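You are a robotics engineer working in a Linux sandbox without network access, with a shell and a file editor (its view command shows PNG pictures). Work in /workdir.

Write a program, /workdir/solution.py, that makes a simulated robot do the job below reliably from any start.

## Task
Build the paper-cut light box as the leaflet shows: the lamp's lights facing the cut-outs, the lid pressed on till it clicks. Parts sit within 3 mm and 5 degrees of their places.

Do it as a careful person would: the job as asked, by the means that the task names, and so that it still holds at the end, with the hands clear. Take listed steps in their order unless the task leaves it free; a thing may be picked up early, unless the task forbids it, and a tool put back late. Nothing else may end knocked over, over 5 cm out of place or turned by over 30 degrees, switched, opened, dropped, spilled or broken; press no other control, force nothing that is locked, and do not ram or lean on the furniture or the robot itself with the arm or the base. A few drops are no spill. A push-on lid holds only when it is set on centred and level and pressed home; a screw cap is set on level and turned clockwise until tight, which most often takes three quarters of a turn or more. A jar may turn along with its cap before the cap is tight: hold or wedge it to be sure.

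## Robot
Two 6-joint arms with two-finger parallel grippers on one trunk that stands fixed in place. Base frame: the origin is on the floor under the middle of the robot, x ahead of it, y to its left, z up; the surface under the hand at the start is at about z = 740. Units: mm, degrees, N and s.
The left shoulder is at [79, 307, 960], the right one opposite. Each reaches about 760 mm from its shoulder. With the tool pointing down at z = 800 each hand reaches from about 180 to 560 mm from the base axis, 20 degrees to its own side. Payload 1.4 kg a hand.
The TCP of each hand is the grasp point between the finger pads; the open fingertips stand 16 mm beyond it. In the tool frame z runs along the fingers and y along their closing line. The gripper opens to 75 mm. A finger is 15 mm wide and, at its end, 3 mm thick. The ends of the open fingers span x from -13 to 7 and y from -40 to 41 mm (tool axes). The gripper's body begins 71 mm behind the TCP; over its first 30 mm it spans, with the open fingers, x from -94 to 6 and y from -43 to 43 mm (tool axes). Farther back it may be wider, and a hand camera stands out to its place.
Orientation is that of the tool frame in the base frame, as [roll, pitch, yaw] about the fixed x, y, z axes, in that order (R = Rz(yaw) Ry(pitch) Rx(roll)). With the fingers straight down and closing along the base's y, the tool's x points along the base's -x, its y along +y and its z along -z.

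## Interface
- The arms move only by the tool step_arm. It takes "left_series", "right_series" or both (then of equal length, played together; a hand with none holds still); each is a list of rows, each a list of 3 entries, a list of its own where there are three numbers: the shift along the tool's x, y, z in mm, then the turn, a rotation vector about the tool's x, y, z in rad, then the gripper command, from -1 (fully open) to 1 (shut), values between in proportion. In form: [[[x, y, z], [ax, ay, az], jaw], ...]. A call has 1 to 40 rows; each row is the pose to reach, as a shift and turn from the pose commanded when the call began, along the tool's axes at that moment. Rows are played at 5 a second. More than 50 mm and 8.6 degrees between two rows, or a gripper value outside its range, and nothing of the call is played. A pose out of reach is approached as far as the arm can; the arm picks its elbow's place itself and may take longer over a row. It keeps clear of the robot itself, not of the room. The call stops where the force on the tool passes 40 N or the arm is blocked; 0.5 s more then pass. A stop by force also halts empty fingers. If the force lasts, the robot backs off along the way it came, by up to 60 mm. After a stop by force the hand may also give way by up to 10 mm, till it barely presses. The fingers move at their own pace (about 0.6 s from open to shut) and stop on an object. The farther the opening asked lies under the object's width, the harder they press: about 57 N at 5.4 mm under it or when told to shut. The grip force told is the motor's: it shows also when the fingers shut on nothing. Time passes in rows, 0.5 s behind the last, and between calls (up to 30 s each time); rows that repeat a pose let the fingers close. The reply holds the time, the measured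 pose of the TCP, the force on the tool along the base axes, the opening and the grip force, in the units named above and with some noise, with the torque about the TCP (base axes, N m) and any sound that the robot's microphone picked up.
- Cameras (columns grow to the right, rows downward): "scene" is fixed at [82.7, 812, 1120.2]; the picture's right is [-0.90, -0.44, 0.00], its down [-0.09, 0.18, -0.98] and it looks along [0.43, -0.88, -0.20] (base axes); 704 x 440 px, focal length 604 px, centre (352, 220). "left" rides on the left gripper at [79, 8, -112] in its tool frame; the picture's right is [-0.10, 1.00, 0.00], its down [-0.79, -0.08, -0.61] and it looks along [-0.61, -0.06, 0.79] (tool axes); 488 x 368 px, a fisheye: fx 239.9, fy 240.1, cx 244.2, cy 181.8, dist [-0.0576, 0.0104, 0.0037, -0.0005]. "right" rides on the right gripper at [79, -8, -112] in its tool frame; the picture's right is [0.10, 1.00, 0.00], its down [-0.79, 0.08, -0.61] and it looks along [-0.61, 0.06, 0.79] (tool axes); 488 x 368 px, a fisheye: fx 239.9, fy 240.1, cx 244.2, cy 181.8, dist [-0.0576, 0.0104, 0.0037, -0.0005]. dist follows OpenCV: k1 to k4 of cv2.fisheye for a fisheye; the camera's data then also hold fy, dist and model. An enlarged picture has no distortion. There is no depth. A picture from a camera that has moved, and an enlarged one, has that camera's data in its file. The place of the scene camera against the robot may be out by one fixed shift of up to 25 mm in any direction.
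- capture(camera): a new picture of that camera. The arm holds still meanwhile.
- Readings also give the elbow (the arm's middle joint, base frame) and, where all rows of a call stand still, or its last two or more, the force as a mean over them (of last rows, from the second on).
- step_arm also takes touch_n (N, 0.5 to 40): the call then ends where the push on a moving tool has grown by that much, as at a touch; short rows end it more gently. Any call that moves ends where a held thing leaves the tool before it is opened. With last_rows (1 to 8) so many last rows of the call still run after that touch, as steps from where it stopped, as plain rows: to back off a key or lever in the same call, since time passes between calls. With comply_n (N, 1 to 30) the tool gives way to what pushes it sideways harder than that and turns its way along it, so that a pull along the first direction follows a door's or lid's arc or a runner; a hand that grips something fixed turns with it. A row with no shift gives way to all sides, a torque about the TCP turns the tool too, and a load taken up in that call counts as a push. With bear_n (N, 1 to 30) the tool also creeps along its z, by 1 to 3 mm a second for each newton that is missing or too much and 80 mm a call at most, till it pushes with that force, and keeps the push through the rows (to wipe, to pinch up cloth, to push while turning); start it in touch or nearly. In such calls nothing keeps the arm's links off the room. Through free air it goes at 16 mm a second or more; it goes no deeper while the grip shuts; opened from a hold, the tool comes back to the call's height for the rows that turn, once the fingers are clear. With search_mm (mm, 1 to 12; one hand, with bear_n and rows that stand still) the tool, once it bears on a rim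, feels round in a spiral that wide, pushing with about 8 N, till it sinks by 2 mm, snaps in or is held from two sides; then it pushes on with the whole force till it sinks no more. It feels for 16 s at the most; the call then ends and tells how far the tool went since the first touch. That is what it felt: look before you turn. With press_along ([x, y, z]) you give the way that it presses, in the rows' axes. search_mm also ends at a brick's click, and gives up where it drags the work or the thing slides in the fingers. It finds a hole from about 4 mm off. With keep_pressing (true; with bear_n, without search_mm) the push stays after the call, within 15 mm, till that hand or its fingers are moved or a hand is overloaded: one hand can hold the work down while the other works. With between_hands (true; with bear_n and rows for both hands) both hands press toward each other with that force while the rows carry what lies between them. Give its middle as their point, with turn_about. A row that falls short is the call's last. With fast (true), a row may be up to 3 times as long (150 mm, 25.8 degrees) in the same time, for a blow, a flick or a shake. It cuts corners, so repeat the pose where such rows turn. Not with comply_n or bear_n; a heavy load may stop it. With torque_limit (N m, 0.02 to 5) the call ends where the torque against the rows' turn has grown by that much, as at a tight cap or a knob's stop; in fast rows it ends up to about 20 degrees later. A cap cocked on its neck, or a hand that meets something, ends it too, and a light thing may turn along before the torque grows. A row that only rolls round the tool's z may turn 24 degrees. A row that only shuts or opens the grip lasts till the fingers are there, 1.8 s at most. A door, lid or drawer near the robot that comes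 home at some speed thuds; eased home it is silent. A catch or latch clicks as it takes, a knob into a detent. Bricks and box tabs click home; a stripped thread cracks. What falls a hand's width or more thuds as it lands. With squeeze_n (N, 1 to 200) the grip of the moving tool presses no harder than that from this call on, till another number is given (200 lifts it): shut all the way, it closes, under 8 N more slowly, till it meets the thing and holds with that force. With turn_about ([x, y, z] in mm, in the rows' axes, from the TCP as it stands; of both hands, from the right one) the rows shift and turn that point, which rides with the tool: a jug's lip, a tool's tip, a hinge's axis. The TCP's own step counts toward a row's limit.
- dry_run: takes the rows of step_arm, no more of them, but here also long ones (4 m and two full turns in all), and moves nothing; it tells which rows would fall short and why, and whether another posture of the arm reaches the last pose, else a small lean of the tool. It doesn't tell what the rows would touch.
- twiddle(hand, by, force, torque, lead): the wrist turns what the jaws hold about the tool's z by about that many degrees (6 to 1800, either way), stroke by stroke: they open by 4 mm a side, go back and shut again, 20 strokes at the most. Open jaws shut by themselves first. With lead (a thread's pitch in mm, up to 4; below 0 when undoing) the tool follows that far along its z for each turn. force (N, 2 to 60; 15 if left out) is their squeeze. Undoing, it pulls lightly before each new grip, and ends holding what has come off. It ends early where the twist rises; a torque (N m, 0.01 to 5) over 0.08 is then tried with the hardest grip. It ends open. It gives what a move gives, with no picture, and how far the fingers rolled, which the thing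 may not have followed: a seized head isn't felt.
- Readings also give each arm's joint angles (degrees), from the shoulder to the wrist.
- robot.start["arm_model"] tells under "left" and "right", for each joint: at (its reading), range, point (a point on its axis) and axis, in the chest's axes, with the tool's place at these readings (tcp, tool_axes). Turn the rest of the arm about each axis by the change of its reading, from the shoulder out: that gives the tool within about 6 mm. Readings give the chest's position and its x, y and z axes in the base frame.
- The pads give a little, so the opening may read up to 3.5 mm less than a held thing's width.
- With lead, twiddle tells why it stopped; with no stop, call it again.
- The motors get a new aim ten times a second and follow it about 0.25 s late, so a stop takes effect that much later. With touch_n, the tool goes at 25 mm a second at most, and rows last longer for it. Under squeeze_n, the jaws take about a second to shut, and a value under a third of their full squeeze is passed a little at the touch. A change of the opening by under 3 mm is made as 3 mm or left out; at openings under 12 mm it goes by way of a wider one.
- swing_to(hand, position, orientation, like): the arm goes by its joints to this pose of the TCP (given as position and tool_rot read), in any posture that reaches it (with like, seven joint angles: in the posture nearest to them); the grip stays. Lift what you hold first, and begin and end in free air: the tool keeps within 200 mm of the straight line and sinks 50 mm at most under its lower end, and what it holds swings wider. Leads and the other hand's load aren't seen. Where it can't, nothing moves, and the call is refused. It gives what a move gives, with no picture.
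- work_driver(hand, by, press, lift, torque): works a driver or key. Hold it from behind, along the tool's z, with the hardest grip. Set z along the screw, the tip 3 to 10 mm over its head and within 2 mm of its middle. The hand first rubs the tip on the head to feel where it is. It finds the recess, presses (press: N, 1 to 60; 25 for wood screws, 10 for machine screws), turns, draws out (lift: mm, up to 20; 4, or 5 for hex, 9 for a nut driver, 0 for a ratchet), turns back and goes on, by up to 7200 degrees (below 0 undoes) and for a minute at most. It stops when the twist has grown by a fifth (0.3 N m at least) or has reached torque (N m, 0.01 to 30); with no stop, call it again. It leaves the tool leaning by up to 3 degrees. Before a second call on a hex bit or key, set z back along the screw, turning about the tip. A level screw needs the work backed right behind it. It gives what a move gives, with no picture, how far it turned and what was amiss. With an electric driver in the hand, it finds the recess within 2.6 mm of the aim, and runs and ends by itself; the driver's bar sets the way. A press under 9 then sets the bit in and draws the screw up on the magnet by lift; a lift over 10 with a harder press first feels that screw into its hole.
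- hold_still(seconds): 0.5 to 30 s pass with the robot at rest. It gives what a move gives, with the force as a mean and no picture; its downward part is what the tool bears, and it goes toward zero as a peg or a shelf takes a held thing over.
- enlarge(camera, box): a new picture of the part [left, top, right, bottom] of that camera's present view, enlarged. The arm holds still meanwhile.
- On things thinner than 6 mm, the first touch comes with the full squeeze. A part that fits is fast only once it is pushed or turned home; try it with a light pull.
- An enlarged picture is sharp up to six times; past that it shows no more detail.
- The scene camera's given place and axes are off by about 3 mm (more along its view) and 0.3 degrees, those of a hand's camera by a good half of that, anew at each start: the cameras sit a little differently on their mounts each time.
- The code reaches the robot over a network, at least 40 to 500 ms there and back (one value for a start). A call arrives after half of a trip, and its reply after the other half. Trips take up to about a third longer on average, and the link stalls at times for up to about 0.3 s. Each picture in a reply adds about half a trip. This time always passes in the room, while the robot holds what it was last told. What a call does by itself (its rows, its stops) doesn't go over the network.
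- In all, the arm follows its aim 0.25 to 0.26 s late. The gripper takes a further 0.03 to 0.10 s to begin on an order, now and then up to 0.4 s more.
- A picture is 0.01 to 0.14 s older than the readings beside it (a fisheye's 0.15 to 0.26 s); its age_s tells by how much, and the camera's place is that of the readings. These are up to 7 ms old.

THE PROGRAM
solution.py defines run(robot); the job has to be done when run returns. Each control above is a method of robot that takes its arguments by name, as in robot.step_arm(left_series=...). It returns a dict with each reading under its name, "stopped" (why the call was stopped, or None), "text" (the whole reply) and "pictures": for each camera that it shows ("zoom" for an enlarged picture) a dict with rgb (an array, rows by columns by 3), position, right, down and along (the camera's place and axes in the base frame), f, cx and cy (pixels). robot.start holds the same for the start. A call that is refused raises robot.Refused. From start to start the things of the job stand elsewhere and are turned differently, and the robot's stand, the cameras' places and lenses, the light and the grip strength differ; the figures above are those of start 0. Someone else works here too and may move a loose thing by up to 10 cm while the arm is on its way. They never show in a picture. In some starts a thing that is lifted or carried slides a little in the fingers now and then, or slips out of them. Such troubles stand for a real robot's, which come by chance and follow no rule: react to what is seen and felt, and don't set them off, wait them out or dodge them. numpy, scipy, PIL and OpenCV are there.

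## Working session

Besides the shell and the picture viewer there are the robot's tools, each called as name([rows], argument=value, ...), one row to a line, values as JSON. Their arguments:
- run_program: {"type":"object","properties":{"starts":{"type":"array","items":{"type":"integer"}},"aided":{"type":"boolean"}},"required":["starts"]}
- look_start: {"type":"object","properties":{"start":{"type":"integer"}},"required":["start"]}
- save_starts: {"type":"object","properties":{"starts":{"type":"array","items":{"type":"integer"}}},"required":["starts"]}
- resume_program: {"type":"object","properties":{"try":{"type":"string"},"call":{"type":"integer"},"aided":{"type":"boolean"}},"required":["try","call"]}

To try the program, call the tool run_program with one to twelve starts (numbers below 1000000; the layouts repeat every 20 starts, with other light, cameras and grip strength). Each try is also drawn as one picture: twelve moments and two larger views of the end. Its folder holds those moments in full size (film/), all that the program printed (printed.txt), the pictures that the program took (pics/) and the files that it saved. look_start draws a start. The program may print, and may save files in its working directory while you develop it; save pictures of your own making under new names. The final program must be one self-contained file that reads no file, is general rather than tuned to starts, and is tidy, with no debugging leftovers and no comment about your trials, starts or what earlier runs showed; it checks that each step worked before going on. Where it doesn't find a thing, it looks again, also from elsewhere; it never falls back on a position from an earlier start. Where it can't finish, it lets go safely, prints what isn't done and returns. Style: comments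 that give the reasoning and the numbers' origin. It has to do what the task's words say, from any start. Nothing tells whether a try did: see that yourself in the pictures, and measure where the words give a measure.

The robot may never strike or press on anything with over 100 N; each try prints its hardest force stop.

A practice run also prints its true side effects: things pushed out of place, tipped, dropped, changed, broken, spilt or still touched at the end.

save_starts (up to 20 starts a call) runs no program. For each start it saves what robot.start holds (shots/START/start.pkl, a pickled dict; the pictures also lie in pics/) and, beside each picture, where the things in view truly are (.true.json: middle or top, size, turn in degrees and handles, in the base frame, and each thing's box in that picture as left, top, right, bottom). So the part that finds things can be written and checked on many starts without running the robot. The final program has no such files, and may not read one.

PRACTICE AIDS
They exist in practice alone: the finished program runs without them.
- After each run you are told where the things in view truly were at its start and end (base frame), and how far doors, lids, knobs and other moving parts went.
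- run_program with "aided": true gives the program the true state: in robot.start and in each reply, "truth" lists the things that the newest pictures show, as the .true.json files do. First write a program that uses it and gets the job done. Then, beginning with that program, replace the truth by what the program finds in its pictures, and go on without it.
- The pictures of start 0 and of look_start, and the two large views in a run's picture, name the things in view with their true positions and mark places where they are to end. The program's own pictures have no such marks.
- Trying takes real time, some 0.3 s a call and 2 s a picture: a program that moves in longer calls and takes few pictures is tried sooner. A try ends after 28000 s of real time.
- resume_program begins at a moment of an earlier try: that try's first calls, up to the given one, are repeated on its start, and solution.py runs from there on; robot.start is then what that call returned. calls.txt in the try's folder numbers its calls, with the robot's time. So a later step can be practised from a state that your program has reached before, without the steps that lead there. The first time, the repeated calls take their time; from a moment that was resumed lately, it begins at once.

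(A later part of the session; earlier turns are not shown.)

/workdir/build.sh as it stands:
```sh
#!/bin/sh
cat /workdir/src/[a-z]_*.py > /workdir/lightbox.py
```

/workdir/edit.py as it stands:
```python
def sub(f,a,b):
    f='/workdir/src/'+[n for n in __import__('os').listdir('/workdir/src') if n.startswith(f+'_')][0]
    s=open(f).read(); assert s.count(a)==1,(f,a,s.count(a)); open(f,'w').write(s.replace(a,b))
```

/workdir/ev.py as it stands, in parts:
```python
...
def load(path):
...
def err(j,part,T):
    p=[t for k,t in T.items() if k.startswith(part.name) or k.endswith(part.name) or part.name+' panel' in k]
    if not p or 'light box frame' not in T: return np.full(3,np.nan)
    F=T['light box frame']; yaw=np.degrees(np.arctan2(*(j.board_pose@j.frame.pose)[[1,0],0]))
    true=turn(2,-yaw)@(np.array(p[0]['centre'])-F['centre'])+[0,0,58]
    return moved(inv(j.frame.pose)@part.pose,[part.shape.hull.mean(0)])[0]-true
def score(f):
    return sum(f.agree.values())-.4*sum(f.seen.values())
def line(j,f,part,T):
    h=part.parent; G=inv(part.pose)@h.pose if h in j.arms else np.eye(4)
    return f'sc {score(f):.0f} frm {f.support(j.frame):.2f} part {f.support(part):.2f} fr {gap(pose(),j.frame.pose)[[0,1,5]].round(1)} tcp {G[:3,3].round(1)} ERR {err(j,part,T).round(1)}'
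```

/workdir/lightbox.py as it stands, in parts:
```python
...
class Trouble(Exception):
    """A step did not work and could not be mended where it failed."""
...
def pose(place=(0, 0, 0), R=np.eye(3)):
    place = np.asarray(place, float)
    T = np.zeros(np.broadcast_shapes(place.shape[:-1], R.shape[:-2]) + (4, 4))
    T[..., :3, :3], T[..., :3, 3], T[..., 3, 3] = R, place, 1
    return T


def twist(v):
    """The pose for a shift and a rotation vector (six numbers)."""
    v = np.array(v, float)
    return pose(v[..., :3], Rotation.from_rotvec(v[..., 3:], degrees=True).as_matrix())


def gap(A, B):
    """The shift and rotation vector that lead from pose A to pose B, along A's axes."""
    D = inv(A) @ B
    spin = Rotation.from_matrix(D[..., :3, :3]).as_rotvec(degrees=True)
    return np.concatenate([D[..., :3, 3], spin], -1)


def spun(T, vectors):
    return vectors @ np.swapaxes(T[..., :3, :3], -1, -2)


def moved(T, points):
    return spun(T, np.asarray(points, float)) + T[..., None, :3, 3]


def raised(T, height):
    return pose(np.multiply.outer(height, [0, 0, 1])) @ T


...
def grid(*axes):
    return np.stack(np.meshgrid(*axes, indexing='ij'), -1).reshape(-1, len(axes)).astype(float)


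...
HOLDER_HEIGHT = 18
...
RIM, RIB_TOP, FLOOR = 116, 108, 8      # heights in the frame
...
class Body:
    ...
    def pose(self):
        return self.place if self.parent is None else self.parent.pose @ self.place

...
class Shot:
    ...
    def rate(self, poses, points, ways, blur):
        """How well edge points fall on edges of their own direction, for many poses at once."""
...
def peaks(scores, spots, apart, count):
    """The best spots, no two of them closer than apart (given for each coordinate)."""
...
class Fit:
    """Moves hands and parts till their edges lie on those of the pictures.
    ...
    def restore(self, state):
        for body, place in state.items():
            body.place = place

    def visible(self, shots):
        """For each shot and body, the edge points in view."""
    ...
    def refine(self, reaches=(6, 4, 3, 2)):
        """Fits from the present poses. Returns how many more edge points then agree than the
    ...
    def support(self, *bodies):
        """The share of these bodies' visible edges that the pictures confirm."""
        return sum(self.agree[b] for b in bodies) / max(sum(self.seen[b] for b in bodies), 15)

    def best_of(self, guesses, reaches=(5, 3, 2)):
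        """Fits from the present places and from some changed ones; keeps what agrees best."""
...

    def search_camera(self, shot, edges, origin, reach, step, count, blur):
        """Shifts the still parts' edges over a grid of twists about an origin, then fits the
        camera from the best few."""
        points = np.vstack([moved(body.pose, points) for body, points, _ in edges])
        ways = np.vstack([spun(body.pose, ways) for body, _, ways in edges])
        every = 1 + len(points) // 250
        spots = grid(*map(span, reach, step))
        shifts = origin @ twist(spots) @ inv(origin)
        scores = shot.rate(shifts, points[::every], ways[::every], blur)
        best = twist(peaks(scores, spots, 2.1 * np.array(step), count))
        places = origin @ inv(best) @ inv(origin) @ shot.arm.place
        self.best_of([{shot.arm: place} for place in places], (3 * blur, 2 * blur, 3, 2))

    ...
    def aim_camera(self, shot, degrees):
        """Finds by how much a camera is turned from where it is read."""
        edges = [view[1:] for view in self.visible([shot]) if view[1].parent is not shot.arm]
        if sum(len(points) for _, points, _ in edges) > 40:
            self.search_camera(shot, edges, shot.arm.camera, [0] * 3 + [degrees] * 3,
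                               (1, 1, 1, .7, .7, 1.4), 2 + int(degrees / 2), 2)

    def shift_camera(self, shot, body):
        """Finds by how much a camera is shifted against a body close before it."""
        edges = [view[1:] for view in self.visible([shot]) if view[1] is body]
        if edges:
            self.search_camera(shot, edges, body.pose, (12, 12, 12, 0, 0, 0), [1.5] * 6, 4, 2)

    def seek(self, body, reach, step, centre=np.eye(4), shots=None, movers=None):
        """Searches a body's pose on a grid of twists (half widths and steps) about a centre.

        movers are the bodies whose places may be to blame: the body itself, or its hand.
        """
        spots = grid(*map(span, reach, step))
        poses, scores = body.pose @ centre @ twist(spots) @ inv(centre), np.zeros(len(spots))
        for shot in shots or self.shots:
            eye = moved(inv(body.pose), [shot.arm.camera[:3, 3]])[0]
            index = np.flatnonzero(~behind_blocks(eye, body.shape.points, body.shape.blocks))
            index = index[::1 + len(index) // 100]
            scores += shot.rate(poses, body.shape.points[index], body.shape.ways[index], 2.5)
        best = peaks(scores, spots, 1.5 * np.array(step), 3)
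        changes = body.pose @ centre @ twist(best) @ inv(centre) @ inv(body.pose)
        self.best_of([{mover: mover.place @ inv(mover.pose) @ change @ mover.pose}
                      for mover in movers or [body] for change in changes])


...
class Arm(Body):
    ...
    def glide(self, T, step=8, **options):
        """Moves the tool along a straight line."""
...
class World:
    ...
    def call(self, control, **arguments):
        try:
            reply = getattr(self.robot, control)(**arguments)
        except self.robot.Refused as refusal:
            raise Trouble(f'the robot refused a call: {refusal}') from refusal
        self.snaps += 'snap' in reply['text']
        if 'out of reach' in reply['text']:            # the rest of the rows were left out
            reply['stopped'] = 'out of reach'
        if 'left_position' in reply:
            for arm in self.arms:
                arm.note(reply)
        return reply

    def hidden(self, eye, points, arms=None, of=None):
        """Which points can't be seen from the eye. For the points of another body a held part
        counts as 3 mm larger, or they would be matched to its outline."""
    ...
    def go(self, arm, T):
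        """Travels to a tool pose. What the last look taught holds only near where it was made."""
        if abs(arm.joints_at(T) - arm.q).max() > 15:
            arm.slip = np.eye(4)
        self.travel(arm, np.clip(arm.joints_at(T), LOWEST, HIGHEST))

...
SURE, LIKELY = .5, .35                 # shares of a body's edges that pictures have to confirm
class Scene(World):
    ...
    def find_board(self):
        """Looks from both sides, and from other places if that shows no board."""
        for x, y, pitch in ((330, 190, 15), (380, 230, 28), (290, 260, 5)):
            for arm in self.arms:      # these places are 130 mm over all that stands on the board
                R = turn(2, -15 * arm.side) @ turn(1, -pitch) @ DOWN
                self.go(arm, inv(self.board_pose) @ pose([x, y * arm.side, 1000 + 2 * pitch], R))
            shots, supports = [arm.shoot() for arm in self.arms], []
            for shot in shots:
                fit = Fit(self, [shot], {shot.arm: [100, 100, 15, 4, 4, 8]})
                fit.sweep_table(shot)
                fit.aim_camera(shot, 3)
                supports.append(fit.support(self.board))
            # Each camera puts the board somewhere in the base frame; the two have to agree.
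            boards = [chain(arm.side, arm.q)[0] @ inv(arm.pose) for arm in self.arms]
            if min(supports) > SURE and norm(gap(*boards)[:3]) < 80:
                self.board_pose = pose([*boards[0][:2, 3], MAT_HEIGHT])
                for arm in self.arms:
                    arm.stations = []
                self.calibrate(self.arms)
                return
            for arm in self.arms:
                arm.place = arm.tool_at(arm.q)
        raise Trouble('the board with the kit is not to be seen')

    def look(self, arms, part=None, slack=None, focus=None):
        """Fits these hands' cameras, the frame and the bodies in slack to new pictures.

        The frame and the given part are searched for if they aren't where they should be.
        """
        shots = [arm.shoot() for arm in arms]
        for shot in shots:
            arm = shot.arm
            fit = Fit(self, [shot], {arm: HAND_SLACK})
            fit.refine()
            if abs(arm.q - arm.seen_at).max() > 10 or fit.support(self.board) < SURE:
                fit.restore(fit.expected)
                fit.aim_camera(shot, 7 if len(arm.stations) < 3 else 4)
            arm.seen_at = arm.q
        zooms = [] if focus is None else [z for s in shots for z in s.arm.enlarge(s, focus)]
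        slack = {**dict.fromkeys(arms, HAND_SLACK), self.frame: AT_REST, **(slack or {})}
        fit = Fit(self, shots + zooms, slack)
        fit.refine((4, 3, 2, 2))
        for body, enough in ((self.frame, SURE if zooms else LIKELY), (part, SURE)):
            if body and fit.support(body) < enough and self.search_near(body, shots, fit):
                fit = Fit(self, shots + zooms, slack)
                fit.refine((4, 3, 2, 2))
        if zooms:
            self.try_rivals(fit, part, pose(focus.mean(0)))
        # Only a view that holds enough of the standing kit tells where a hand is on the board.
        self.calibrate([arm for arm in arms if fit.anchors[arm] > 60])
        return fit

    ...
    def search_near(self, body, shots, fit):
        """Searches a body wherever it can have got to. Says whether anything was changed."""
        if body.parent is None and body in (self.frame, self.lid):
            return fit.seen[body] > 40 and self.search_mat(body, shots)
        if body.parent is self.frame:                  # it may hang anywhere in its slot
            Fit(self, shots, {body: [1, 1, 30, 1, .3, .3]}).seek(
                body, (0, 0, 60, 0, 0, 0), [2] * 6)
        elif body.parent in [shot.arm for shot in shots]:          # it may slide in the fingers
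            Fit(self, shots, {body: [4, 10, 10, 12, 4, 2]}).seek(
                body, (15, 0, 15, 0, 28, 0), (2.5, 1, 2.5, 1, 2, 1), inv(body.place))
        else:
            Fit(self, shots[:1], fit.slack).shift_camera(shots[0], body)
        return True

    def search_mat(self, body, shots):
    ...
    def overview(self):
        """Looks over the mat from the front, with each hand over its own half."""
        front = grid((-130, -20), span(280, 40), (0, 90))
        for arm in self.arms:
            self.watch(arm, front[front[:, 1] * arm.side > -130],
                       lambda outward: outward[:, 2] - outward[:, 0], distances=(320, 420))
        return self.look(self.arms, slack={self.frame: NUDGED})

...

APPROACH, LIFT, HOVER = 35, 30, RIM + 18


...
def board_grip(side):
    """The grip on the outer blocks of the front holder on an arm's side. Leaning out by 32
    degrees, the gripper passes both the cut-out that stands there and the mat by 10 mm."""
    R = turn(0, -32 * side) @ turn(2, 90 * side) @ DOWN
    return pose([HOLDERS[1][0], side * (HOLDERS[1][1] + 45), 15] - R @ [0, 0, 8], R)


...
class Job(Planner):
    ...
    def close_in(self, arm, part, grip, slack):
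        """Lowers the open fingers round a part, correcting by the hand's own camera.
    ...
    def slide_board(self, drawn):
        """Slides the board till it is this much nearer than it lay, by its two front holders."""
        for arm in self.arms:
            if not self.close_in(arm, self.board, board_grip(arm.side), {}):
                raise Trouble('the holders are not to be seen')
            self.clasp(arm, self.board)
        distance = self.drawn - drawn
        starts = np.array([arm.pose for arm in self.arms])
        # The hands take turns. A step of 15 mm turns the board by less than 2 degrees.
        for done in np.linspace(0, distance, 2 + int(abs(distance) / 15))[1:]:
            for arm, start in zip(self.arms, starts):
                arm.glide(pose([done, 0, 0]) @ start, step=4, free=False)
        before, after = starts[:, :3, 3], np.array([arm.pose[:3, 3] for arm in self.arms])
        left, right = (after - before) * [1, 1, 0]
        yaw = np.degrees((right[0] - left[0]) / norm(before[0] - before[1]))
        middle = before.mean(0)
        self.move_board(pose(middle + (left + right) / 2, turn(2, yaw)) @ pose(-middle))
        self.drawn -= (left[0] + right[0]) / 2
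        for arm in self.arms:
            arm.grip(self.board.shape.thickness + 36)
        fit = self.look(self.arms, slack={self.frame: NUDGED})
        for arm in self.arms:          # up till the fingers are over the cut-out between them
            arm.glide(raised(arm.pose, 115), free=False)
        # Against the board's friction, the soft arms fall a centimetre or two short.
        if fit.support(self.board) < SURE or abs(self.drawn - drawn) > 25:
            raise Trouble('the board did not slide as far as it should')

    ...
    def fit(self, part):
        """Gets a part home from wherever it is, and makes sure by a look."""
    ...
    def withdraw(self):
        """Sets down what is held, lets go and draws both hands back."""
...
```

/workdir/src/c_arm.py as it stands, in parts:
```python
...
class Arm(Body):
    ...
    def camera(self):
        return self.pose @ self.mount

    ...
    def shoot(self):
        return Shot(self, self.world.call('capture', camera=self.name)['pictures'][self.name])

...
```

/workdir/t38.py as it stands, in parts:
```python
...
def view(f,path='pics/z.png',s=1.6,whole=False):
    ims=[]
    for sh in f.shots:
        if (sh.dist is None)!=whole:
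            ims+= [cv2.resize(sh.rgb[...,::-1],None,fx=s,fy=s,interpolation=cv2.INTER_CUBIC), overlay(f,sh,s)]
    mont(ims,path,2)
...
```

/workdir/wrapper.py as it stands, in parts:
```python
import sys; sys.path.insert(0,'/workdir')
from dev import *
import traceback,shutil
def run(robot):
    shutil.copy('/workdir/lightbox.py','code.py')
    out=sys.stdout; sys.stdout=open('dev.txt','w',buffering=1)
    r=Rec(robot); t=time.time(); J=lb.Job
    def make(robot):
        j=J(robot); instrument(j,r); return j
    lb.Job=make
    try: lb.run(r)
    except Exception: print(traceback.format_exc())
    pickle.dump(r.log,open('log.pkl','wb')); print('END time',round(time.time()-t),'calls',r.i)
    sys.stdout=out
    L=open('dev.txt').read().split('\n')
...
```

```bash
cd /workdir && cat > t54.py <<'EOF'
from ev import *
for run in sys.argv[1:]:
    tot=0
    for p in sorted(glob.glob(f'runs/{run[:3]}_start{run[3:]}/pre/*.pkl')):
        j,arms,part,slack,focus,T=load(p)
        if focus is not None and int(p[-7:-4])%3: continue
        for arm in arms:
            P=arm.pose; shot=arm.shoot(); tot+=1
            f=Fit(j,[shot],{arm:HAND_SLACK}); f.refine()
            if abs(arm.q-arm.seen_at).max()>10 or f.support(j.board)<SURE:
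                f.restore(f.expected); f.aim_camera(shot,7 if len(arm.stations)<3 else 4)
            if not hasattr(f,'agree'): continue
            s0,u0,Q=score(f),f.support(*j.bodies),arm.pose; out=[]
            for reach,step,count,blur in ((30,3,6,3),(12,1.5,4,2)):
                edges=[v[1:] for v in f.visible([shot]) if v[1].parent is not arm]
                if not edges: break
                f.search_camera(shot,edges,arm.pose,[reach]*3+[0]*3,[step]*6,count,blur)
                out.append((round(score(f)-s0),round(f.support(*j.bodies),2),round(norm(gap(Q,arm.pose)[:3]),1)))
            if out and (out[-1][0]>12 or out[-1][2]>2.5): print(run,p[-7:-4],arm.name,len(arms),part and part.name,'held' if arm.load else '',round(s0),round(u0,2),*[tuple(map(float,o)) for o in out],flush=True)
    print(run,'shots',tot)
EOF
(timeout 560 python t54.py 020300 020315 020316 023620 023604 > /tmp/a.txt &); timeout 560 python t54.py 020318 020310 020307 021404 023635; sleep 5; cat /tmp/a.txt
```

```text
020318 002 right 1 snowman  145 0.61 (1.0, 0.61, 0.0) (19.0, 0.64, 0.7)
020318 019 left 2 fir tree held 149 0.59 (70.0, 0.69, 1.5) (70.0, 0.69, 1.5)
020318 021 right 1 village  155 0.66 (7.0, 0.67, 4.0) (7.0, 0.67, 4.3)
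020318 049 right 1 lamp  68 0.71 (18.0, 0.79, 2.7) (18.0, 0.79, 2.7)
020318 050 right 1 lamp  46 0.61 (42.0, 0.8, 1.5) (42.0, 0.8, 1.5)
020318 054 right 2 lamp held 56 0.62 (1.0, 0.63, 3.6) (4.0, 0.65, 2.6)
020318 shots 71
020310 002 right 1 snowman  93 0.51 (88.0, 0.62, 6.1) (91.0, 0.62, 6.2)
020310 003 right 1 snowman  67 0.48 (113.0, 0.62, 4.6) (116.0, 0.62, 4.6)
020310 shots 77
020307 shots 73
021404 002 left 1 board  12 0.42 (-2.0, 0.42, 0.2) (4.0, 0.43, 11.0)
021404 004 left 1 board  116 0.67 (79.0, 0.85, 1.4) (78.0, 0.84, 1.4)
021404 005 left 1 board  85 0.65 (1.0, 0.66, 0.3) (52.0, 0.82, 1.1)
021404 006 left 1 board  73 0.67 (24.0, 0.75, 0.7) (52.0, 0.85, 0.9)
021404 shots 8
023635 001 left 2 None  101 0.53 (145.0, 0.72, 17.0) (146.0, 0.72, 17.0)
023635 002 left 1 board  -77 0.23 (49.0, 0.35, 29.2) (73.0, 0.39, 26.1)
023635 003 left 2 None  272 0.68 (21.0, 0.7, 1.2) (20.0, 0.7, 1.2)
023635 004 left 1 board  80 0.59 (2.0, 0.6, 0.2) (81.0, 0.8, 1.6)
023635 005 left 1 board  96 0.7 (42.0, 0.82, 0.7) (43.0, 0.82, 0.7)
023635 shots 7
020300 002 left 1 board  48 0.53 (72.0, 0.74, 1.8) (74.0, 0.74, 1.6)
020300 003 left 1 board  43 0.53 (9.0, 0.56, 0.1) (57.0, 0.71, 1.1)
020300 004 left 1 board  47 0.57 (44.0, 0.72, 1.1) (44.0, 0.72, 1.1)
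020300 008 left 2 None  43 0.55 (55.0, 0.75, 1.2) (54.0, 0.75, 1.2)
020300 029 right 1 village  124 0.57 (12.0, 0.59, 1.0) (13.0, 0.59, 1.1)
020300 047 left 1 night sky  98 0.7 (16.0, 0.74, 1.4) (15.0, 0.74, 1.4)
020300 shots 81
020315 009 right 1 snowman  131 0.59 (5.0, 0.59, 1.5) (17.0, 0.6, 2.3)
020315 012 left 2 snowman  177 0.61 (39.0, 0.66, 1.7) (39.0, 0.66, 1.7)
020315 037 left 1 mountain  81 0.66 (26.0, 0.75, 1.3) (25.0, 0.75, 1.3)
020315 045 left 1 night sky  119 0.76 (21.0, 0.82, 1.5) (20.0, 0.82, 1.5)
020315 048 right 2 night sky  109 0.55 (32.0, 0.59, 3.1) (32.0, 0.59, 2.9)
020315 069 right 2 lid held 128 0.65 (15.0, 0.69, 0.3) (16.0, 0.69, 0.3)
020315 shots 81
020316 002 left 1 board  60 0.56 (1.0, 0.56, 0.0) (43.0, 0.67, 0.9)
020316 003 left 1 board  34 0.51 (0.0, 0.51, 0.1) (47.0, 0.65, 0.8)
020316 005 right 1 board  88 0.57 (78.0, 0.73, 1.1) (96.0, 0.76, 1.4)
020316 006 right 1 board  62 0.57 (72.0, 0.76, 1.2) (76.0, 0.77, 1.3)
020316 007 right 1 board  39 0.54 (22.0, 0.62, 0.6) (76.0, 0.8, 1.4)
020316 031 left 2 village  68 0.52 (9.0, 0.53, 6.7) (9.0, 0.53, 7.0)
020316 032 left 2 village  101 0.59 (-18.0, 0.55, 6.6) (-17.0, 0.55, 7.0)
020316 050 left 2 night sky held 35 0.5 (7.0, 0.53, 9.4) (7.0, 0.53, 9.4)
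020316 066 left 2 lamp  125 0.54 (20.0, 0.56, 1.3) (19.0, 0.56, 1.2)
020316 069 left 2 lamp  112 0.53 (19.0, 0.55, 1.6) (16.0, 0.55, 1.7)
```

```bash
cd /workdir && cat > t55.py <<'EOF'
from ev import *
def guesses(f,shot,origin,reach,step,count,blur):
    edges=[v[1:] for v in f.visible([shot]) if v[1].parent is not shot.arm]
    if sum(len(p) for _,p,_ in edges)<40: return []
    points = np.vstack([moved(body.pose, points) for body, points, _ in edges])
    ways = np.vstack([spun(body.pose, ways) for body, _, ways in edges])
    every = 1 + len(points) // 250
    spots = grid(*map(span, reach, step))
    if origin is None: origin=pose(np.median(points,0),shot.arm.camera[:3,:3])
    shifts = origin @ twist(spots) @ inv(origin)
    scores = shot.rate(shifts, points[::every], ways[::every], blur)
    best = twist(peaks(scores, spots, 2.1 * np.array(step), count))
    return [{shot.arm:p} for p in origin @ inv(best) @ inv(origin) @ shot.arm.place]
rg=np.random.default_rng(0)
for run in sys.argv[1:]:
    for p in sorted(glob.glob(f'runs/{run[:3]}_start{run[3:]}/pre/*.pkl')):
        j,arms,part,slack,focus,T=load(p)
        if focus is not None or (int(p[-7:-4])>14 and rg.random()<.65): continue
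        for arm in arms:
            P=arm.pose; shot=arm.shoot(); out=[]; t=time.time()
            def note():
                global t
                out.append((score(f),arm.pose,time.time()-t,f.support(*j.bodies))); t=time.time()
            f=Fit(j,[shot],{arm:HAND_SLACK}); f.refine(); deg=7 if len(arm.stations)<3 else 4
            if abs(arm.q-arm.seen_at).max()>10 or f.support(j.board)<SURE:
                f.restore(f.expected); f.aim_camera(shot,deg)
            note(); f.restore(f.expected)
            f.best_of(guesses(f,shot,arm.camera,[0]*3+[deg]*3,(1,1,1,.7,.7,1.4),3,2)+guesses(f,shot,arm.camera,[30]*3+[0]*3,[3]*6,6,3),(6,4,3,2)); note()
            f.best_of(guesses(f,shot,arm.camera,[12]*3+[0]*3,[1.5]*6,4,2),(6,4,3,2)); note()
            f.best_of(guesses(f,shot,None,[0,0,6,4,4,0],[1,1,1.5,.5,.5,1],4,2),(6,4,3,2)); note()
            c=pose(np.median(np.vstack([moved(v[1].pose,v[2]) for v in f.visible([shot])]),0))
            f.best_of([{arm:x} for x in c@twist(rg.normal(size=(6,6)))@inv(c)@arm.place],(8,6,4,3,2,2)); note()
            b=max(out,key=lambda o:o[0])
            print(run,p[-7:-4],arm.name[0],len(arms),(part.name.split()[0] if part else '-'),f'{b[0]:.0f} {b[3]:.2f} |',*[f'{b[0]-o[0]:.0f} {norm(gap(b[1],o[1])[:3]):.1f} {o[2]:.1f} |' for o in out],flush=True)
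EOF
(python t55.py 020300 020315 020316 023620 023604 020309 > /tmp/a.txt 2>&1 &); (python t55.py 020318 020310 020307 021404 023635 020311 > /tmp/b.txt 2>&1 &) ; sleep 570; wc -l /tmp/a.txt /tmp/b.txt
```

```text
  149 /tmp/a.txt
  123 /tmp/b.txt
  272 total
```

```bash
cd /workdir && sleep 200; cat > t56.py <<'EOF'
import numpy as np
np.set_printoptions(precision=1,suppress=True,linewidth=200)
R=[l.split('|') for f in ('/tmp/a.txt','/tmp/b.txt') for l in open(f) if l.count('|')==6]
A=np.array([[list(map(float,x.split())) for x in r[1:6]] for r in R])
print(len(A),'time',A[:,:,2].mean(0))
for d,m in ((10,1),(15,1.5),(25,3),(40,5)): print(d,m,((A[:,:,0]>d)&(A[:,:,1]>m)).sum(0))
for r,a in zip(R,A):
    if a[1,0]>15 and a[1,1]>1.5 or (a[0,0]>25 and a[0,1]>3): print(r[0],a[:,:2].tolist())
print(np.sort([float(r[0].split()[-1]) for r in R])[:12]*100)
EOF
python t56.py; ps aux | grep -c t55
```

```text
272 time [0.4 1.6 0.7 0.6 0.7]
10 1 [33 11  2  0  0]
15 1.5 [20  2  0  0  0]
25 3 [12  1  0  0  0]
40 5 [6 1 0 0 0]
023620 007 r 1 board 24 0.49  [[37.0, 11.4], [0.0, 0.1], [1.0, 0.0], [0.0, 0.0], [0.0, 0.0]]
023604 002 l 1 board 174 0.73  [[121.0, 3.7], [1.0, 0.0], [0.0, 0.0], [1.0, 0.0], [0.0, 0.0]]
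023604 007 r 1 board 32 0.53  [[43.0, 13.5], [0.0, 0.0], [1.0, 0.0], [0.0, 0.0], [0.0, 0.0]]
020309 018 r 1 village 137 0.63  [[79.0, 5.4], [0.0, 0.0], [0.0, 0.0], [1.0, 0.0], [0.0, 0.0]]
020309 020 r 1 village 102 0.58  [[36.0, 5.5], [21.0, 1.4], [13.0, 5.2], [0.0, 0.1], [0.0, 0.0]]
020310 002 r 1 snowman 180 0.62  [[87.0, 6.0], [0.0, 0.0], [0.0, 0.0], [1.0, 0.0], [0.0, 0.0]]
020310 003 r 1 snowman 184 0.62  [[117.0, 4.5], [3.0, 0.2], [0.0, 0.0], [2.0, 0.0], [2.0, 0.3]]
021404 002 l 1 board 225 0.79  [[213.0, 3.7], [1.0, 0.0], [0.0, 0.0], [1.0, 0.0], [1.0, 0.0]]
023635 001 l 2 - 247 0.72  [[146.0, 17.0], [134.0, 16.8], [0.0, 0.0], [1.0, 0.0], [0.0, 0.0]]
023635 002 l 1 board 182 0.76  [[259.0, 19.6], [110.0, 2.0], [0.0, 0.0], [1.0, 0.0], [1.0, 0.0]]
020311 002 r 1 snowman 177 0.67  [[45.0, 3.5], [1.0, 0.0], [2.0, 0.0], [1.0, 0.0], [0.0, 0.0]]
020311 019 r 1 village 156 0.68  [[52.0, 5.1], [0.0, 0.0], [1.0, 0.0], [1.0, 0.0], [0.0, 0.0]]
[49. 53. 55. 56. 56. 56. 56. 57. 57. 57. 57. 57.]
1
```

```bash
cd /workdir && cp -r src src_old8 && python - <<'EOF'
from edit import sub
s=open('src/b_vision.py').read()
a=s.index('    def search_camera('); b=s.index('    def seek(')
s=s[:a]+'''    def guess_camera(self, shot, edges, origin, reach, step, count, blur):
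        """Moves the still parts' edges over a grid of twists (half widths and steps) about an
        origin. Returns the hand's places for the best few."""
        points = np.vstack([moved(body.pose, points) for body, points, _ in edges])
        ways = np.vstack([spun(body.pose, ways) for body, _, ways in edges])
        every = 1 + len(points) // 250
        spots = grid(*map(span, reach, step))
        shifts = origin @ twist(spots) @ inv(origin)
        scores = shot.rate(shifts, points[::every], ways[::every], blur)
        best = twist(peaks(scores, spots, 2.1 * np.array(step), count))
        return [{shot.arm: place} for place in origin @ inv(best) @ inv(origin) @ shot.arm.place]

    def sweep_table(self, shot):
        """Finds the kit anywhere within the arms' reach."""
        eye, edges = shot.arm.camera[:3, 3], []
        for body in self.world.bodies:
            index = ~self.world.hidden(eye, moved(body.pose, body.shape.points), arms=[])
            edges.append((body, body.shape.points[index], body.shape.ways[index]))
        self.best_of(self.guess_camera(shot, edges, pose(), (200, 200, 0, 0, 0, 12),
                                       (8, 8, 1, 1, 1, 3), 8, 3), (9, 6, 3, 2))

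    def locate(self, shot, degrees):
        """Finds by how much a camera is turned and shifted from where it is read.

        Like edges side by side allow false fits, so the search goes on from the best fit: with
        fine shifts, then on orbits round what is seen, which change the picture least.
        """
        turns = False, [0] * 3 + [degrees] * 3, (1, 1, 1, .7, .7, 1.4), 4, 2
        shifts = False, (30, 30, 30, 0, 0, 0), [3] * 6, 6, 3
        fine = False, (12, 12, 12, 0, 0, 0), [1.5] * 6, 4, 2
        orbits = True, (0, 0, 6, 4, 4, 0), (1, 1, 1.5, .5, .5, 1), 4, 2
        for searches in ([turns, shifts], [fine], [orbits]):
            edges = [view[1:] for view in self.visible([shot]) if view[1].parent is not shot.arm]
            seen = [point for body, points, _ in edges for point in moved(body.pose, points)]
            guesses, camera = [], shot.arm.camera
            for orbit, *search in searches if len(seen) > 40 else []:
                origin = pose(np.median(seen, axis=0), camera[:3, :3]) if orbit else camera
                guesses += self.guess_camera(shot, edges, origin, *search)
            self.best_of(guesses, (6, 4, 3, 2))

'''+s[b:]
open('src/b_vision.py','w').write(s)
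sub('e','fit.aim_camera(shot, 3)','fit.locate(shot, 3)')
sub('e','''            if abs(arm.q - arm.seen_at).max() > 10 or fit.support(self.board) < SURE:
                fit.restore(fit.expected)
                fit.aim_camera(shot, 7 if len(arm.stations) < 3 else 4)
''','''            far = abs(arm.q - arm.seen_at).max() > 10
            if far or len(arms) == 1 or fit.support(self.board) < SURE:
                fit.restore(fit.expected)
                fit.locate(shot, 7 if len(arm.stations) < 3 else 4)
''')
sub('e','''                body, (15, 0, 15, 0, 28, 0), (2.5, 1, 2.5, 1, 2, 1), inv(body.place))
        else:
            Fit(self, shots[:1], fit.slack).shift_camera(shots[0], body)
        return True
''','''                body, (15, 0, 15, 0, 28, 0), (2.5, 1, 2.5, 1, 2, 1), inv(body.place))
        return body.parent is not None
''')
sub('g','''        for arm in self.arms:
            if not self.close_in(arm, self.board, board_grip(arm.side), {}):
                raise Trouble('the holders are not to be seen')
''','''        for arm in self.arms:
            self.go(arm, raised(board_grip(arm.side), OVER_PANELS))
            self.look([arm])           # the way down leads along both faces of a cut-out
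            if not self.close_in(arm, self.board, board_grip(arm.side), {}):
                raise Trouble('the holders are not to be seen')
''')
sub('g','''        for arm in self.arms:          # up till the fingers are over the cut-out between them
            arm.glide(raised(arm.pose, 115), free=False)
''','''        for arm in self.arms:
            arm.glide(raised(arm.pose, OVER_PANELS), free=False)
''')
sub('f','''APPROACH, LIFT, HOVER = 35, 30, RIM + 18
''','''APPROACH = 35                          # mm over a grip at which the fingers are clear of the part
OVER_PANELS = 115                      # and at which they pass over all that stands in the holders
LIFT = HOLDER_HEIGHT + 12              # heights of a held part's underside: out of its holder,
HOVER = RIM + 18                       # and over the frame
''')
EOF
./build.sh; grep -n "aim_camera\|shift_camera\|search_camera" lightbox.py dev.py; cat > t57.py <<'EOF'
from ev import *
for arg in sys.argv[1:]:
    s,n=arg.split(':'); j,arms,part,slack,focus,T=load(f'runs/{s[:3]}_start{s[3:]}/pre/{int(n):03d}.pkl')
    P=arms[0].pose; t=time.time(); f=j.look(arms,part,slack,focus)
    print(arg,part and part.name,f'{time.time()-t:.0f}s',round(f.support(*j.bodies),2),gap(P,arms[0].pose).round(1),line(j,f,part,T) if part and len(arms)>1 else '',flush=True)
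EOF
python t57.py 023635:1 023635:2 021404:2 021404:4 023620:7 023604:7 020310:2 020309:18 020318:14 020318:19 020316:50 020316:31 020316:32 020300:16
```

```text
023635:1 None 7s 0.73 [-26.8  -7.3   0.7  -1.7   6.2  -0.3] 
023635:2 board 2s 0.76 [  8.  -24.   -3.3  -2.6   1.   -1.3] 
021404:2 board 2s 0.79 [  7.6 -17.8  -1.5   0.1   0.6   0.2] 
021404:4 board 2s 0.84 [ 2.5 -5.9 -0.8 -0.2  0.2 -0.5] 
023620:7 board 2s 0.49 [-6.1 -3.6  8.4  0.2 -0.6  0.7] 
023604:7 board 2s 0.53 [-4.9 -4.   9.4  0.4 -0.6  0.7] 
020310:2 snowman 3s 0.63 [-6.2  4.   3.2 -0.4  0.4 -0.1] 
020309:18 village 3s 0.64 [ 1.9 -3.5 -5.6  0.  -0.1 -0.5] 
020318:14 fir tree 13s 0.77 [ 0.5  1.6  5.  -0.2  0.3 -0.4] sc 1043 frm 0.86 part 0.77 fr [59.9  0.7 -0.1] tcp [ 3.  -1.3 98.9] ERR [ 0.2 -0.5  1.2]
020318:19 fir tree 0s 0.73 [ 0.3  1.   0.3  0.4  0.  -0.2] sc 489 frm 0.79 part 0.69 fr [58.5  2.5  1.5] tcp [ -0.3  -1.8 101.3] ERR [ 2.3 -0.6 -0.8]
020316:50 night sky 3s 0.73 [ 0.5  4.2 -3.1 -0.3  0.1 -0.1] sc 388 frm 0.77 part 0.58 fr [60.1  1.8 -0.2] tcp [  0.4 -16.4  96.3] ERR [4.6 2.2 0.7]
020316:31 village 0s 0.65 [-2.   0.6  2.3  0.1  0.3  0.2] sc 270 frm 0.70 part 0.62 fr [61.4 -1.8  0.2] tcp [-0.4  7.  94. ] ERR [1.2 0.7 0.2]
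020316:32 village 2s 0.64 [ 0.2 -3.3 -0.6 -0.4 -0.2 -0.1] sc 193 frm 0.67 part 0.67 fr [60.8 -3.2  0.1] tcp [-0.3  6.5 94.6] ERR [ 1.1  0.  -0.1]
020300:16 snowman 3s 0.74 [-0.1  0.3  1.2 -0.1 -0.3  0. ] sc 926 frm 0.79 part 0.69 fr [59.9 -1.2 -0.2] tcp [0. 0. 0.] ERR [0.1 4.  3.2]
```

```bash
cd /workdir && cat > t58.py <<'EOF'
from ev import *
import re
for s in sys.argv[1:]:
    old={int(m[1]):np.array(m[2].split(),float) for l in open(f'runs/020_start{s}/dev.txt') if (m:=re.search(r'\[(\d+) c.*ERR \[(.*?)\]',l))}
    for p in sorted(glob.glob(f'runs/020_start{s}/pre/*.pkl')):
        j,arms,part,slack,focus,T=load(p); n=int(p[-7:-4])
        if len(arms)<2 or part is None or n not in old: continue
        if not any(abs(a.q-a.seen_at).max()>10 for a in arms): continue
        f=j.look(arms,part,slack,focus); e=err(j,part,T)
        print(s,n,part.name.split()[0],focus is not None,*old[n],*e.round(1),flush=True)
EOF
(timeout 570 python t58.py 300 315 316 309 > /tmp/a.txt 2>&1 &); timeout 570 python t58.py 318 310 307 311 > /tmp/b.txt 2>&1; sleep 3; python - <<'EOF'
import numpy as np
R=[l.split() for f in('/tmp/a.txt','/tmp/b.txt') for l in open(f)]
for foc in('True','False'):
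    A=np.array([r[4:] for r in R if r[3]==foc and 'nan' not in r],float); print(foc,len(A),np.sqrt((A**2).mean(0)).round(2))
for r in R:
    a=np.array(r[4:],float)
    if abs(a[:3]-a[3:]).max()>1.2: print(*r)
EOF
```

```text
True 59 [0.68 0.91 1.11 0.55 0.9  1.11]
False 2 [0.22 2.08 0.95 0.22 2.08 0.95]
318 14 fir True 3.1 1.1 -1.3 0.2 -0.5 1.2
```

```bash
cd /workdir && sed -e 's/if not any(abs(a.q-a.seen_at).max()>10 for a in arms): continue/if focus is not None: continue/' t58.py > t59.py; (timeout 570 python t59.py 300 315 316 309 > /tmp/a.txt 2>&1 &); timeout 570 python t59.py 318 310 307 311 > /tmp/b.txt 2>&1; sleep 8; python - <<'EOF'
import numpy as np
R=[l.split() for f in('/tmp/a.txt','/tmp/b.txt') for l in open(f)]
A=np.array([r[4:] for r in R if 'nan' not in r],float); print(len(A),np.sqrt((A**2).mean(0)).round(2))
for r in R:
    a=np.array(r[4:],float)
    if abs(a[:3]-a[3:]).max()>.8: print(*r)
EOF
```

```text
93 [0.77 1.11 1.23 0.88 1.1  1.23]
316 50 night False 0.0 -1.6 0.6 4.6 2.2 0.7
310 41 night False 2.3 2.7 -1.9 -1.2 -2.2 0.4
```

```bash
cd /workdir && python - <<'EOF'
from edit import sub
sub('e','''len(arms) == 1 or fit.support(self.board) < SURE:''','''len(arms) == 1 or fit.support(*self.bodies) < LIKELY:''')
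EOF
./build.sh; (timeout 570 python t59.py 300 315 316 309 > /tmp/a.txt 2>&1 &); timeout 570 python t59.py 318 310 307 311 > /tmp/b.txt 2>&1; sleep 8; python - <<'EOF'
import numpy as np
R=[l.split() for f in('/tmp/a.txt','/tmp/b.txt') for l in open(f)]
A=np.array([r[4:] for r in R if 'nan' not in r],float); print(len(A),np.sqrt((A**2).mean(0)).round(2))
for r in R:
    a=np.array(r[4:],float)
    if abs(a[:3]-a[3:]).max()>.8: print(*r)
EOF
```

```text
106 [0.73 1.12 1.18 0.71 1.11 1.2 ]
300 43 mountain False 1.9 -1.0 -0.1 1.2 -1.1 1.9
```

```bash
cd /workdir && grep -n -i -E "#.*(start|run|trial|tried|seen so far|earlier)|\"\"\".*(start|run |trial)" lightbox.py; cat > unused.py <<'EOF'
import re,ast
s=open('lightbox.py').read(); t=ast.parse(s)
names=set()
for n in ast.walk(t):
    if isinstance(n,(ast.FunctionDef,ast.ClassDef)): names.add(n.name)
    if isinstance(n,ast.Name) and isinstance(n.ctx,ast.Store): names.add(n.id)
    if isinstance(n,ast.Attribute) and isinstance(n.ctx,ast.Store): names.add(n.attr)
    if isinstance(n,ast.arg): names.add(n.arg)
    if isinstance(n,ast.alias): names.add(n.asname or n.name)
for n in sorted(names):
    if len(re.findall(r'\b'+n+r'\b',s))<2: print('unused',n)
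# locals that are set and never read
for f in ast.walk(t):
    if isinstance(f,ast.FunctionDef):
        st={n.id for n in ast.walk(f) if isinstance(n,ast.Name) and isinstance(n.ctx,ast.Store)}|{a.arg for a in f.args.args}
        ld={n.id for n in ast.walk(f) if isinstance(n,ast.Name) and isinstance(n.ctx,ast.Load)}
        if st-ld-{'_','self'}: print(f.name,st-ld-{'_','self'})
EOF
python unused.py; awk 'length>100{print FILENAME": "FNR}' lightbox.py; sed -n '/def look(/,/def search_mat/p' lightbox.py
```

```text
227:# Link lengths and joint ranges are those of robot.start["arm_model"]. The third of the seven
794:        self.send([self.aim] * 5)      # a second: they take 0.6 s and may start 0.4 s late
1128:        """Rows of like edges allow false fits, so the fit starts anew from places nearby."""
1219:        self.lid.place = pose([-80, 0, 0])             # the search starts amid the free mat
1341:# A gate is where a part's underside has to be in line: the height to start from, the gate's own,
1664:        """Does a step. After trouble it starts over with free hands and a fresh look."""
    def look(self, arms, part=None, slack=None, focus=None):
        """Fits these hands' cameras, the frame and the bodies in slack to new pictures.

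        The frame and the given part are searched for if they aren't where they should be.
        """
        shots = [arm.shoot() for arm in arms]
        for shot in shots:
            arm = shot.arm
            fit = Fit(self, [shot], {arm: HAND_SLACK})
            fit.refine()
            far = abs(arm.q - arm.seen_at).max() > 10
            if far or len(arms) == 1 or fit.support(*self.bodies) < LIKELY:
                fit.restore(fit.expected)
                fit.locate(shot, 7 if len(arm.stations) < 3 else 4)
            arm.seen_at = arm.q
        zooms = [] if focus is None else [z for s in shots for z in s.arm.enlarge(s, focus)]
        slack = {**dict.fromkeys(arms, HAND_SLACK), self.frame: AT_REST, **(slack or {})}
        fit = Fit(self, shots + zooms, slack)
        fit.refine((4, 3, 2, 2))
        for body, enough in ((self.frame, SURE if zooms else LIKELY), (part, SURE)):
            if body and fit.support(body) < enough and self.search_near(body, shots, fit):
                fit = Fit(self, shots + zooms, slack)
                fit.refine((4, 3, 2, 2))
        if zooms:
            self.try_rivals(fit, part, pose(focus.mean(0)))
        # Only a view that holds enough of the standing kit tells where a hand is on the board.
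        self.calibrate([arm for arm in arms if fit.anchors[arm] > 60])
        return fit

    def try_rivals(self, fit, part, centre):
        """Rows of like edges allow false fits, so the fit starts anew from places nearby."""
        for arm in self.arms:
            places = centre @ twist(self.random.normal(size=(3, 6))) @ inv(centre) @ arm.place
            fit.best_of([{arm: place} for place in places], (8, 6, 4, 3, 2, 2))
        hand = part.parent
        if hand in self.arms:
            fit.seek(part, (12, 12, 12, 0, 0, 0), [1.5] * 6, movers=(part, hand),
                     shots=[shot for shot in fit.shots if shot.arm is not hand])
        if hand in self.arms and part is not self.lid:
            # Its own hand sees a panel edge-on and may have taken one face for the other; and
            # as the camera sits some mm off on its mount, the panel seems that far off centre.
            fit.best_of([{part: part.squared(), hand: part.pose @ inv(part.squared())}]
                        + [{part: part.squared(across)} for across in span(4.5, 1.5)])

    def search_near(self, body, shots, fit):
        """Searches a body wherever it can have got to. Says whether anything was changed."""
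        if body.parent is None and body in (self.frame, self.lid):
            return fit.seen[body] > 40 and self.search_mat(body, shots)
        if body.parent is self.frame:                  # it may hang anywhere in its slot
            Fit(self, shots, {body: [1, 1, 30, 1, .3, .3]}).seek(
                body, (0, 0, 60, 0, 0, 0), [2] * 6)
        elif body.parent in [shot.arm for shot in shots]:          # it may slide in the fingers
            Fit(self, shots, {body: [4, 10, 10, 12, 4, 2]}).seek(
                body, (15, 0, 15, 0, 28, 0), (2.5, 1, 2.5, 1, 2, 1), inv(body.place))
        return body.parent is not None

    def search_mat(self, body, shots):
```

```bash
cd /workdir && python - <<'EOF'
from edit import sub
sub('g','''                if tries > 1:
                    self.withdraw()
                if tries > 1 and step in (self.fit, self.slide_board):
                    if self.overview().support(self.board) < SURE:
                        self.find_board()
                        self.overview()
                return step(*arguments)
''','''                if tries > 1:
                    self.withdraw()
                    at_kit = step in (self.fit, self.slide_board)
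                    if at_kit and self.overview().support(self.board) < SURE:
                        self.find_board()
                        self.overview()
                return step(*arguments)
''')
sub('c','''FRICTION = np.array([.38, 1.3, .85, .9, .9, .65])   # degrees by which a joint trails its aim,
SCATTER = np.array([.08, .2, .3, .24, .14, .13])    # and how that varies from move to move
''','''FRICTION = np.array([.38, 1.3, .85, .9, .9, .65])   # degrees by which a joint's reading trails
SCATTER = np.array([.08, .2, .3, .24, .14, .13])    # its aim, and the spread from move to move
''')
sub('e','''SURE, LIKELY = .5, .35                 # shares of a body's edges that pictures have to confirm
''','''# Shares of a body's edges that pictures have to confirm. Shade and low contrast hide about a
# quarter of them, while a busy picture confirms up to a third by chance.
SURE, LIKELY = .5, .35
''')
sub('e','''SILLS = (24, 50, 31, 60, None)
''','''SILLS = (24, 50, 31, 60, None)         # where the pictures meet the windows' sides; the sky has none
''')
sub('d','''HAND_SLACK = [8, 8, 8, 2, 2, 2]
''','''HAND_SLACK = [8, 8, 8, 2, 2, 2]        # mm and degrees by which a hand lies off its readings
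''')
EOF
./build.sh; awk 'length>100{print FILENAME": "FNR}' lightbox.py; sed -n '/the job$/,$p' lightbox.py | head -120
```

```text
lightbox.py: 1058
# ------------------------------------------------------------------------------------ the job

IN_HOLDER = [.3, 1, .1, .1, 1, .2]     # slacks of a panel: it has 0.8 mm of play in its holder,
IN_HAND = [1.5, 4, 4, 3, 1, 1]         # may turn and slide between the pads,
IN_SLOT = [1, 1, 3, 1, .3, .3]         # and is guided in the frame
LID_IN_HAND = [2, 2, 2, 3, 3, 3]

# By the arms' lengths, the back holders can be gripped square only while the board's middle is
# under 440 mm from the robot. A board farther off is drawn nearer for the work.
FARTHEST, HANDY, NEAREST = 440, 405, 350

# A gate is where a part's underside has to be in line: the height to start from, the gate's own,
# how far to keep toward the window there, and the height to end at. The lamp has only 1 mm of
# play to the back wall, so it passes the rim farther forward and is lined up again inside.
CARD_GATES = [(RIM + 5, RIB_TOP - 3, 0, RIB_TOP - 7)]
LAMP_GATES = [(RIM + 5, RIM, 1.2, RIM - 4.5), (RIM - 4, RIB_TOP - 1, 0, RIB_TOP - 7)]
LID_GATES = [(RIM + 5, RIM - 1, 0, RIM - 4.5)]
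TRIES = 5


class Job(Planner):
    """Builds the box."""

    def __init__(self, robot):
        super().__init__(robot)
        self.fitted = []
        self.clicked = False
        self.taken_from = None         # the pose in which the part in hand stood
        self.drawn = 0                 # how far the board has been drawn toward the robot
        # The share of all edges that has to confirm a hand's place, more than chance would.
        # Dim or blurred pictures confirm fewer, so each doubt lowers it a little.
        self.proof = .46

    # ---- gripping

    def close_in(self, arm, part, grip, slack):
        """Lowers the open fingers round a part, correcting by the hand's own camera.

        Says whether the part was there.
        """
        arm.opening = part.shape.thickness + 36
        self.go(arm, part.pose @ raised(grip, APPROACH))
        for height in (15, 0, 0):
            expected = np.array([part.pose, arm.pose])
            fit = self.look([arm], part, slack)
            part_off, hand_off = norm(gap(expected, [part.pose, arm.pose])[:, :3], axis=1)
            if fit.support(part) < LIKELY - .1 or part_off > 15:
                arm.glide(raised(arm.pose, APPROACH))
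                return False
            tool = part.pose @ raised(grip, height)
            located = fit.support(*self.bodies) > self.proof and hand_off < 25
            if located and norm(gap(arm.pose, tool)[:3]) > 8:
                arm.glide(tool)
            # Across the fingers it has to be right, along them less so.
            probes = np.array([[0, 0, 10], [-45, 0, -10], [0, 0, -45]])
            if not (located and arm.settle(Goal(tool, probes, tool, [2, 1.2, 2]), 3)):
                self.proof -= .04
                arm.glide(raised(arm.pose, APPROACH), free=False)
                raise Trouble(f'the {arm.name} hand is not where it should be')
        return True

    def clasp(self, arm, part):
        """Shuts the fingers and checks that they stop flat on the part; the pads give a little."""
        thickness = part.shape.thickness
        if not thickness / 5 < arm.grip(0) < 1.15 * thickness:
            self.release(arm, thickness + 36)
            raise Trouble(f'the fingers missed the {part.name}')

    def release(self, arm, opening, height=APPROACH):
        if arm.load:
            arm.load.attach(None)
        arm.grip(opening)
        arm.glide(raised(arm.pose, height), free=False)

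    def reach_for(self, part):
        """The arm and the grip for a part. If there is none, the board is drawn nearer first."""
        choice = self.plan(part)
        if choice is None and part.parent is None and self.board_pose[0, 3] > NEAREST:
            self.slide_board(self.drawn + 35)
            choice = self.plan(part)
        if choice is None:
            raise Trouble(f'the {part.name} is out of reach')
        return choice

    def take(self, part):
        """Grips a panel in its holder, or the lid on the mat."""
        for _ in range(3):
            arm, grip = self.reach_for(part)
            expected = part.pose
            if self.close_in(arm, part, grip, {part: STANDING if part is self.lid else IN_HOLDER}):
                break
            if part.parent is None and norm(gap(expected, part.pose)[:3]) < 15:
                self.find_loose(part)
        else:
            raise Trouble(f'the {part.name} is not seen where it stood')
        self.clasp(arm, part)
        if part.parent is None:
            self.taken_from = part.pose
        part.attach(arm)
        arm.doubt[1:4, 0, 0] += .1     # its weight adds to the sag
        if part is not self.lid:
            part.place = part.squared()

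    def lift(self, part):
        """Draws a held part straight up, clear of the holder or the frame."""
        arm, height = part.parent, part.pose[2, 3]
        at_frame = norm((part.pose - self.frame.pose)[:2, 3]) < 60
        rise = (HOVER if at_frame else LIFT) - height
        if rise > 3:
            arm.glide(raised(arm.pose, rise), step=4, free=False)

    def put_back(self, part):
        """Sets a held part down where it was taken, lining it up just over the holder."""
        arm = part.parent
        for _ in range(3):
            self.lift(part)
            self.go(arm, raised(self.taken_from, LIFT) @ inv(part.place))
            for _ in range(3):
                self.look([arm], part, {part: IN_HAND})
                tool = raised(self.taken_from, HOLDER_HEIGHT + 4) @ inv(part.place)
```

```bash
cd /workdir && python - <<'EOF'
from edit import sub
sub('e','''# where the pictures meet the windows' sides; the sky has none''','''# where each picture meets its window's sides''')
sub('g','''# under 440 mm from the robot. A board farther off is drawn nearer for the work.
''','''# under 440 mm from the robot. A board farther off is drawn nearer for the work, though never so
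# near that the hands on its front holders would meet the robot's body.
''')
EOF
./build.sh; awk 'length>100{print FILENAME": "FNR}' lightbox.py; (python dry.py 0 2>&1 | tail -8 > /tmp/d0.txt &); python dry.py 1 2>&1 | tail -8; sleep 25; cat /tmp/d0.txt; cp wrapper.py solution.py
```

```text
(420, -25) fitted 7 calls 118 no route 0 12s
(520, 75) fitted 7 calls 189 no route 0 10s
(370, -25) fitted 7 calls 118 no route 0 10s
(370, 75) fitted 7 calls 120 no route 0 11s
(370, 25) fitted 7 calls 122 no route 0 11s
(420, 125) fitted 7 calls 119 no route 0 9s
(470, 25) fitted 7 calls 175 no route 0 10s
(470, -75) fitted 7 calls 173 no route 0 14s
(420, 75) fitted 7 calls 120 no route 0 9s
(470, 75) fitted 7 calls 177 no route 0 11s
(520, 25) fitted 7 calls 188 no route 0 11s
(420, 25) fitted 7 calls 122 no route 0 8s
(320, -25) fitted 7 calls 125 no route 0 8s
(520, -75) fitted 7 calls 186 no route 0 10s
(370, -75) fitted 7 calls 118 no route 0 9s
```

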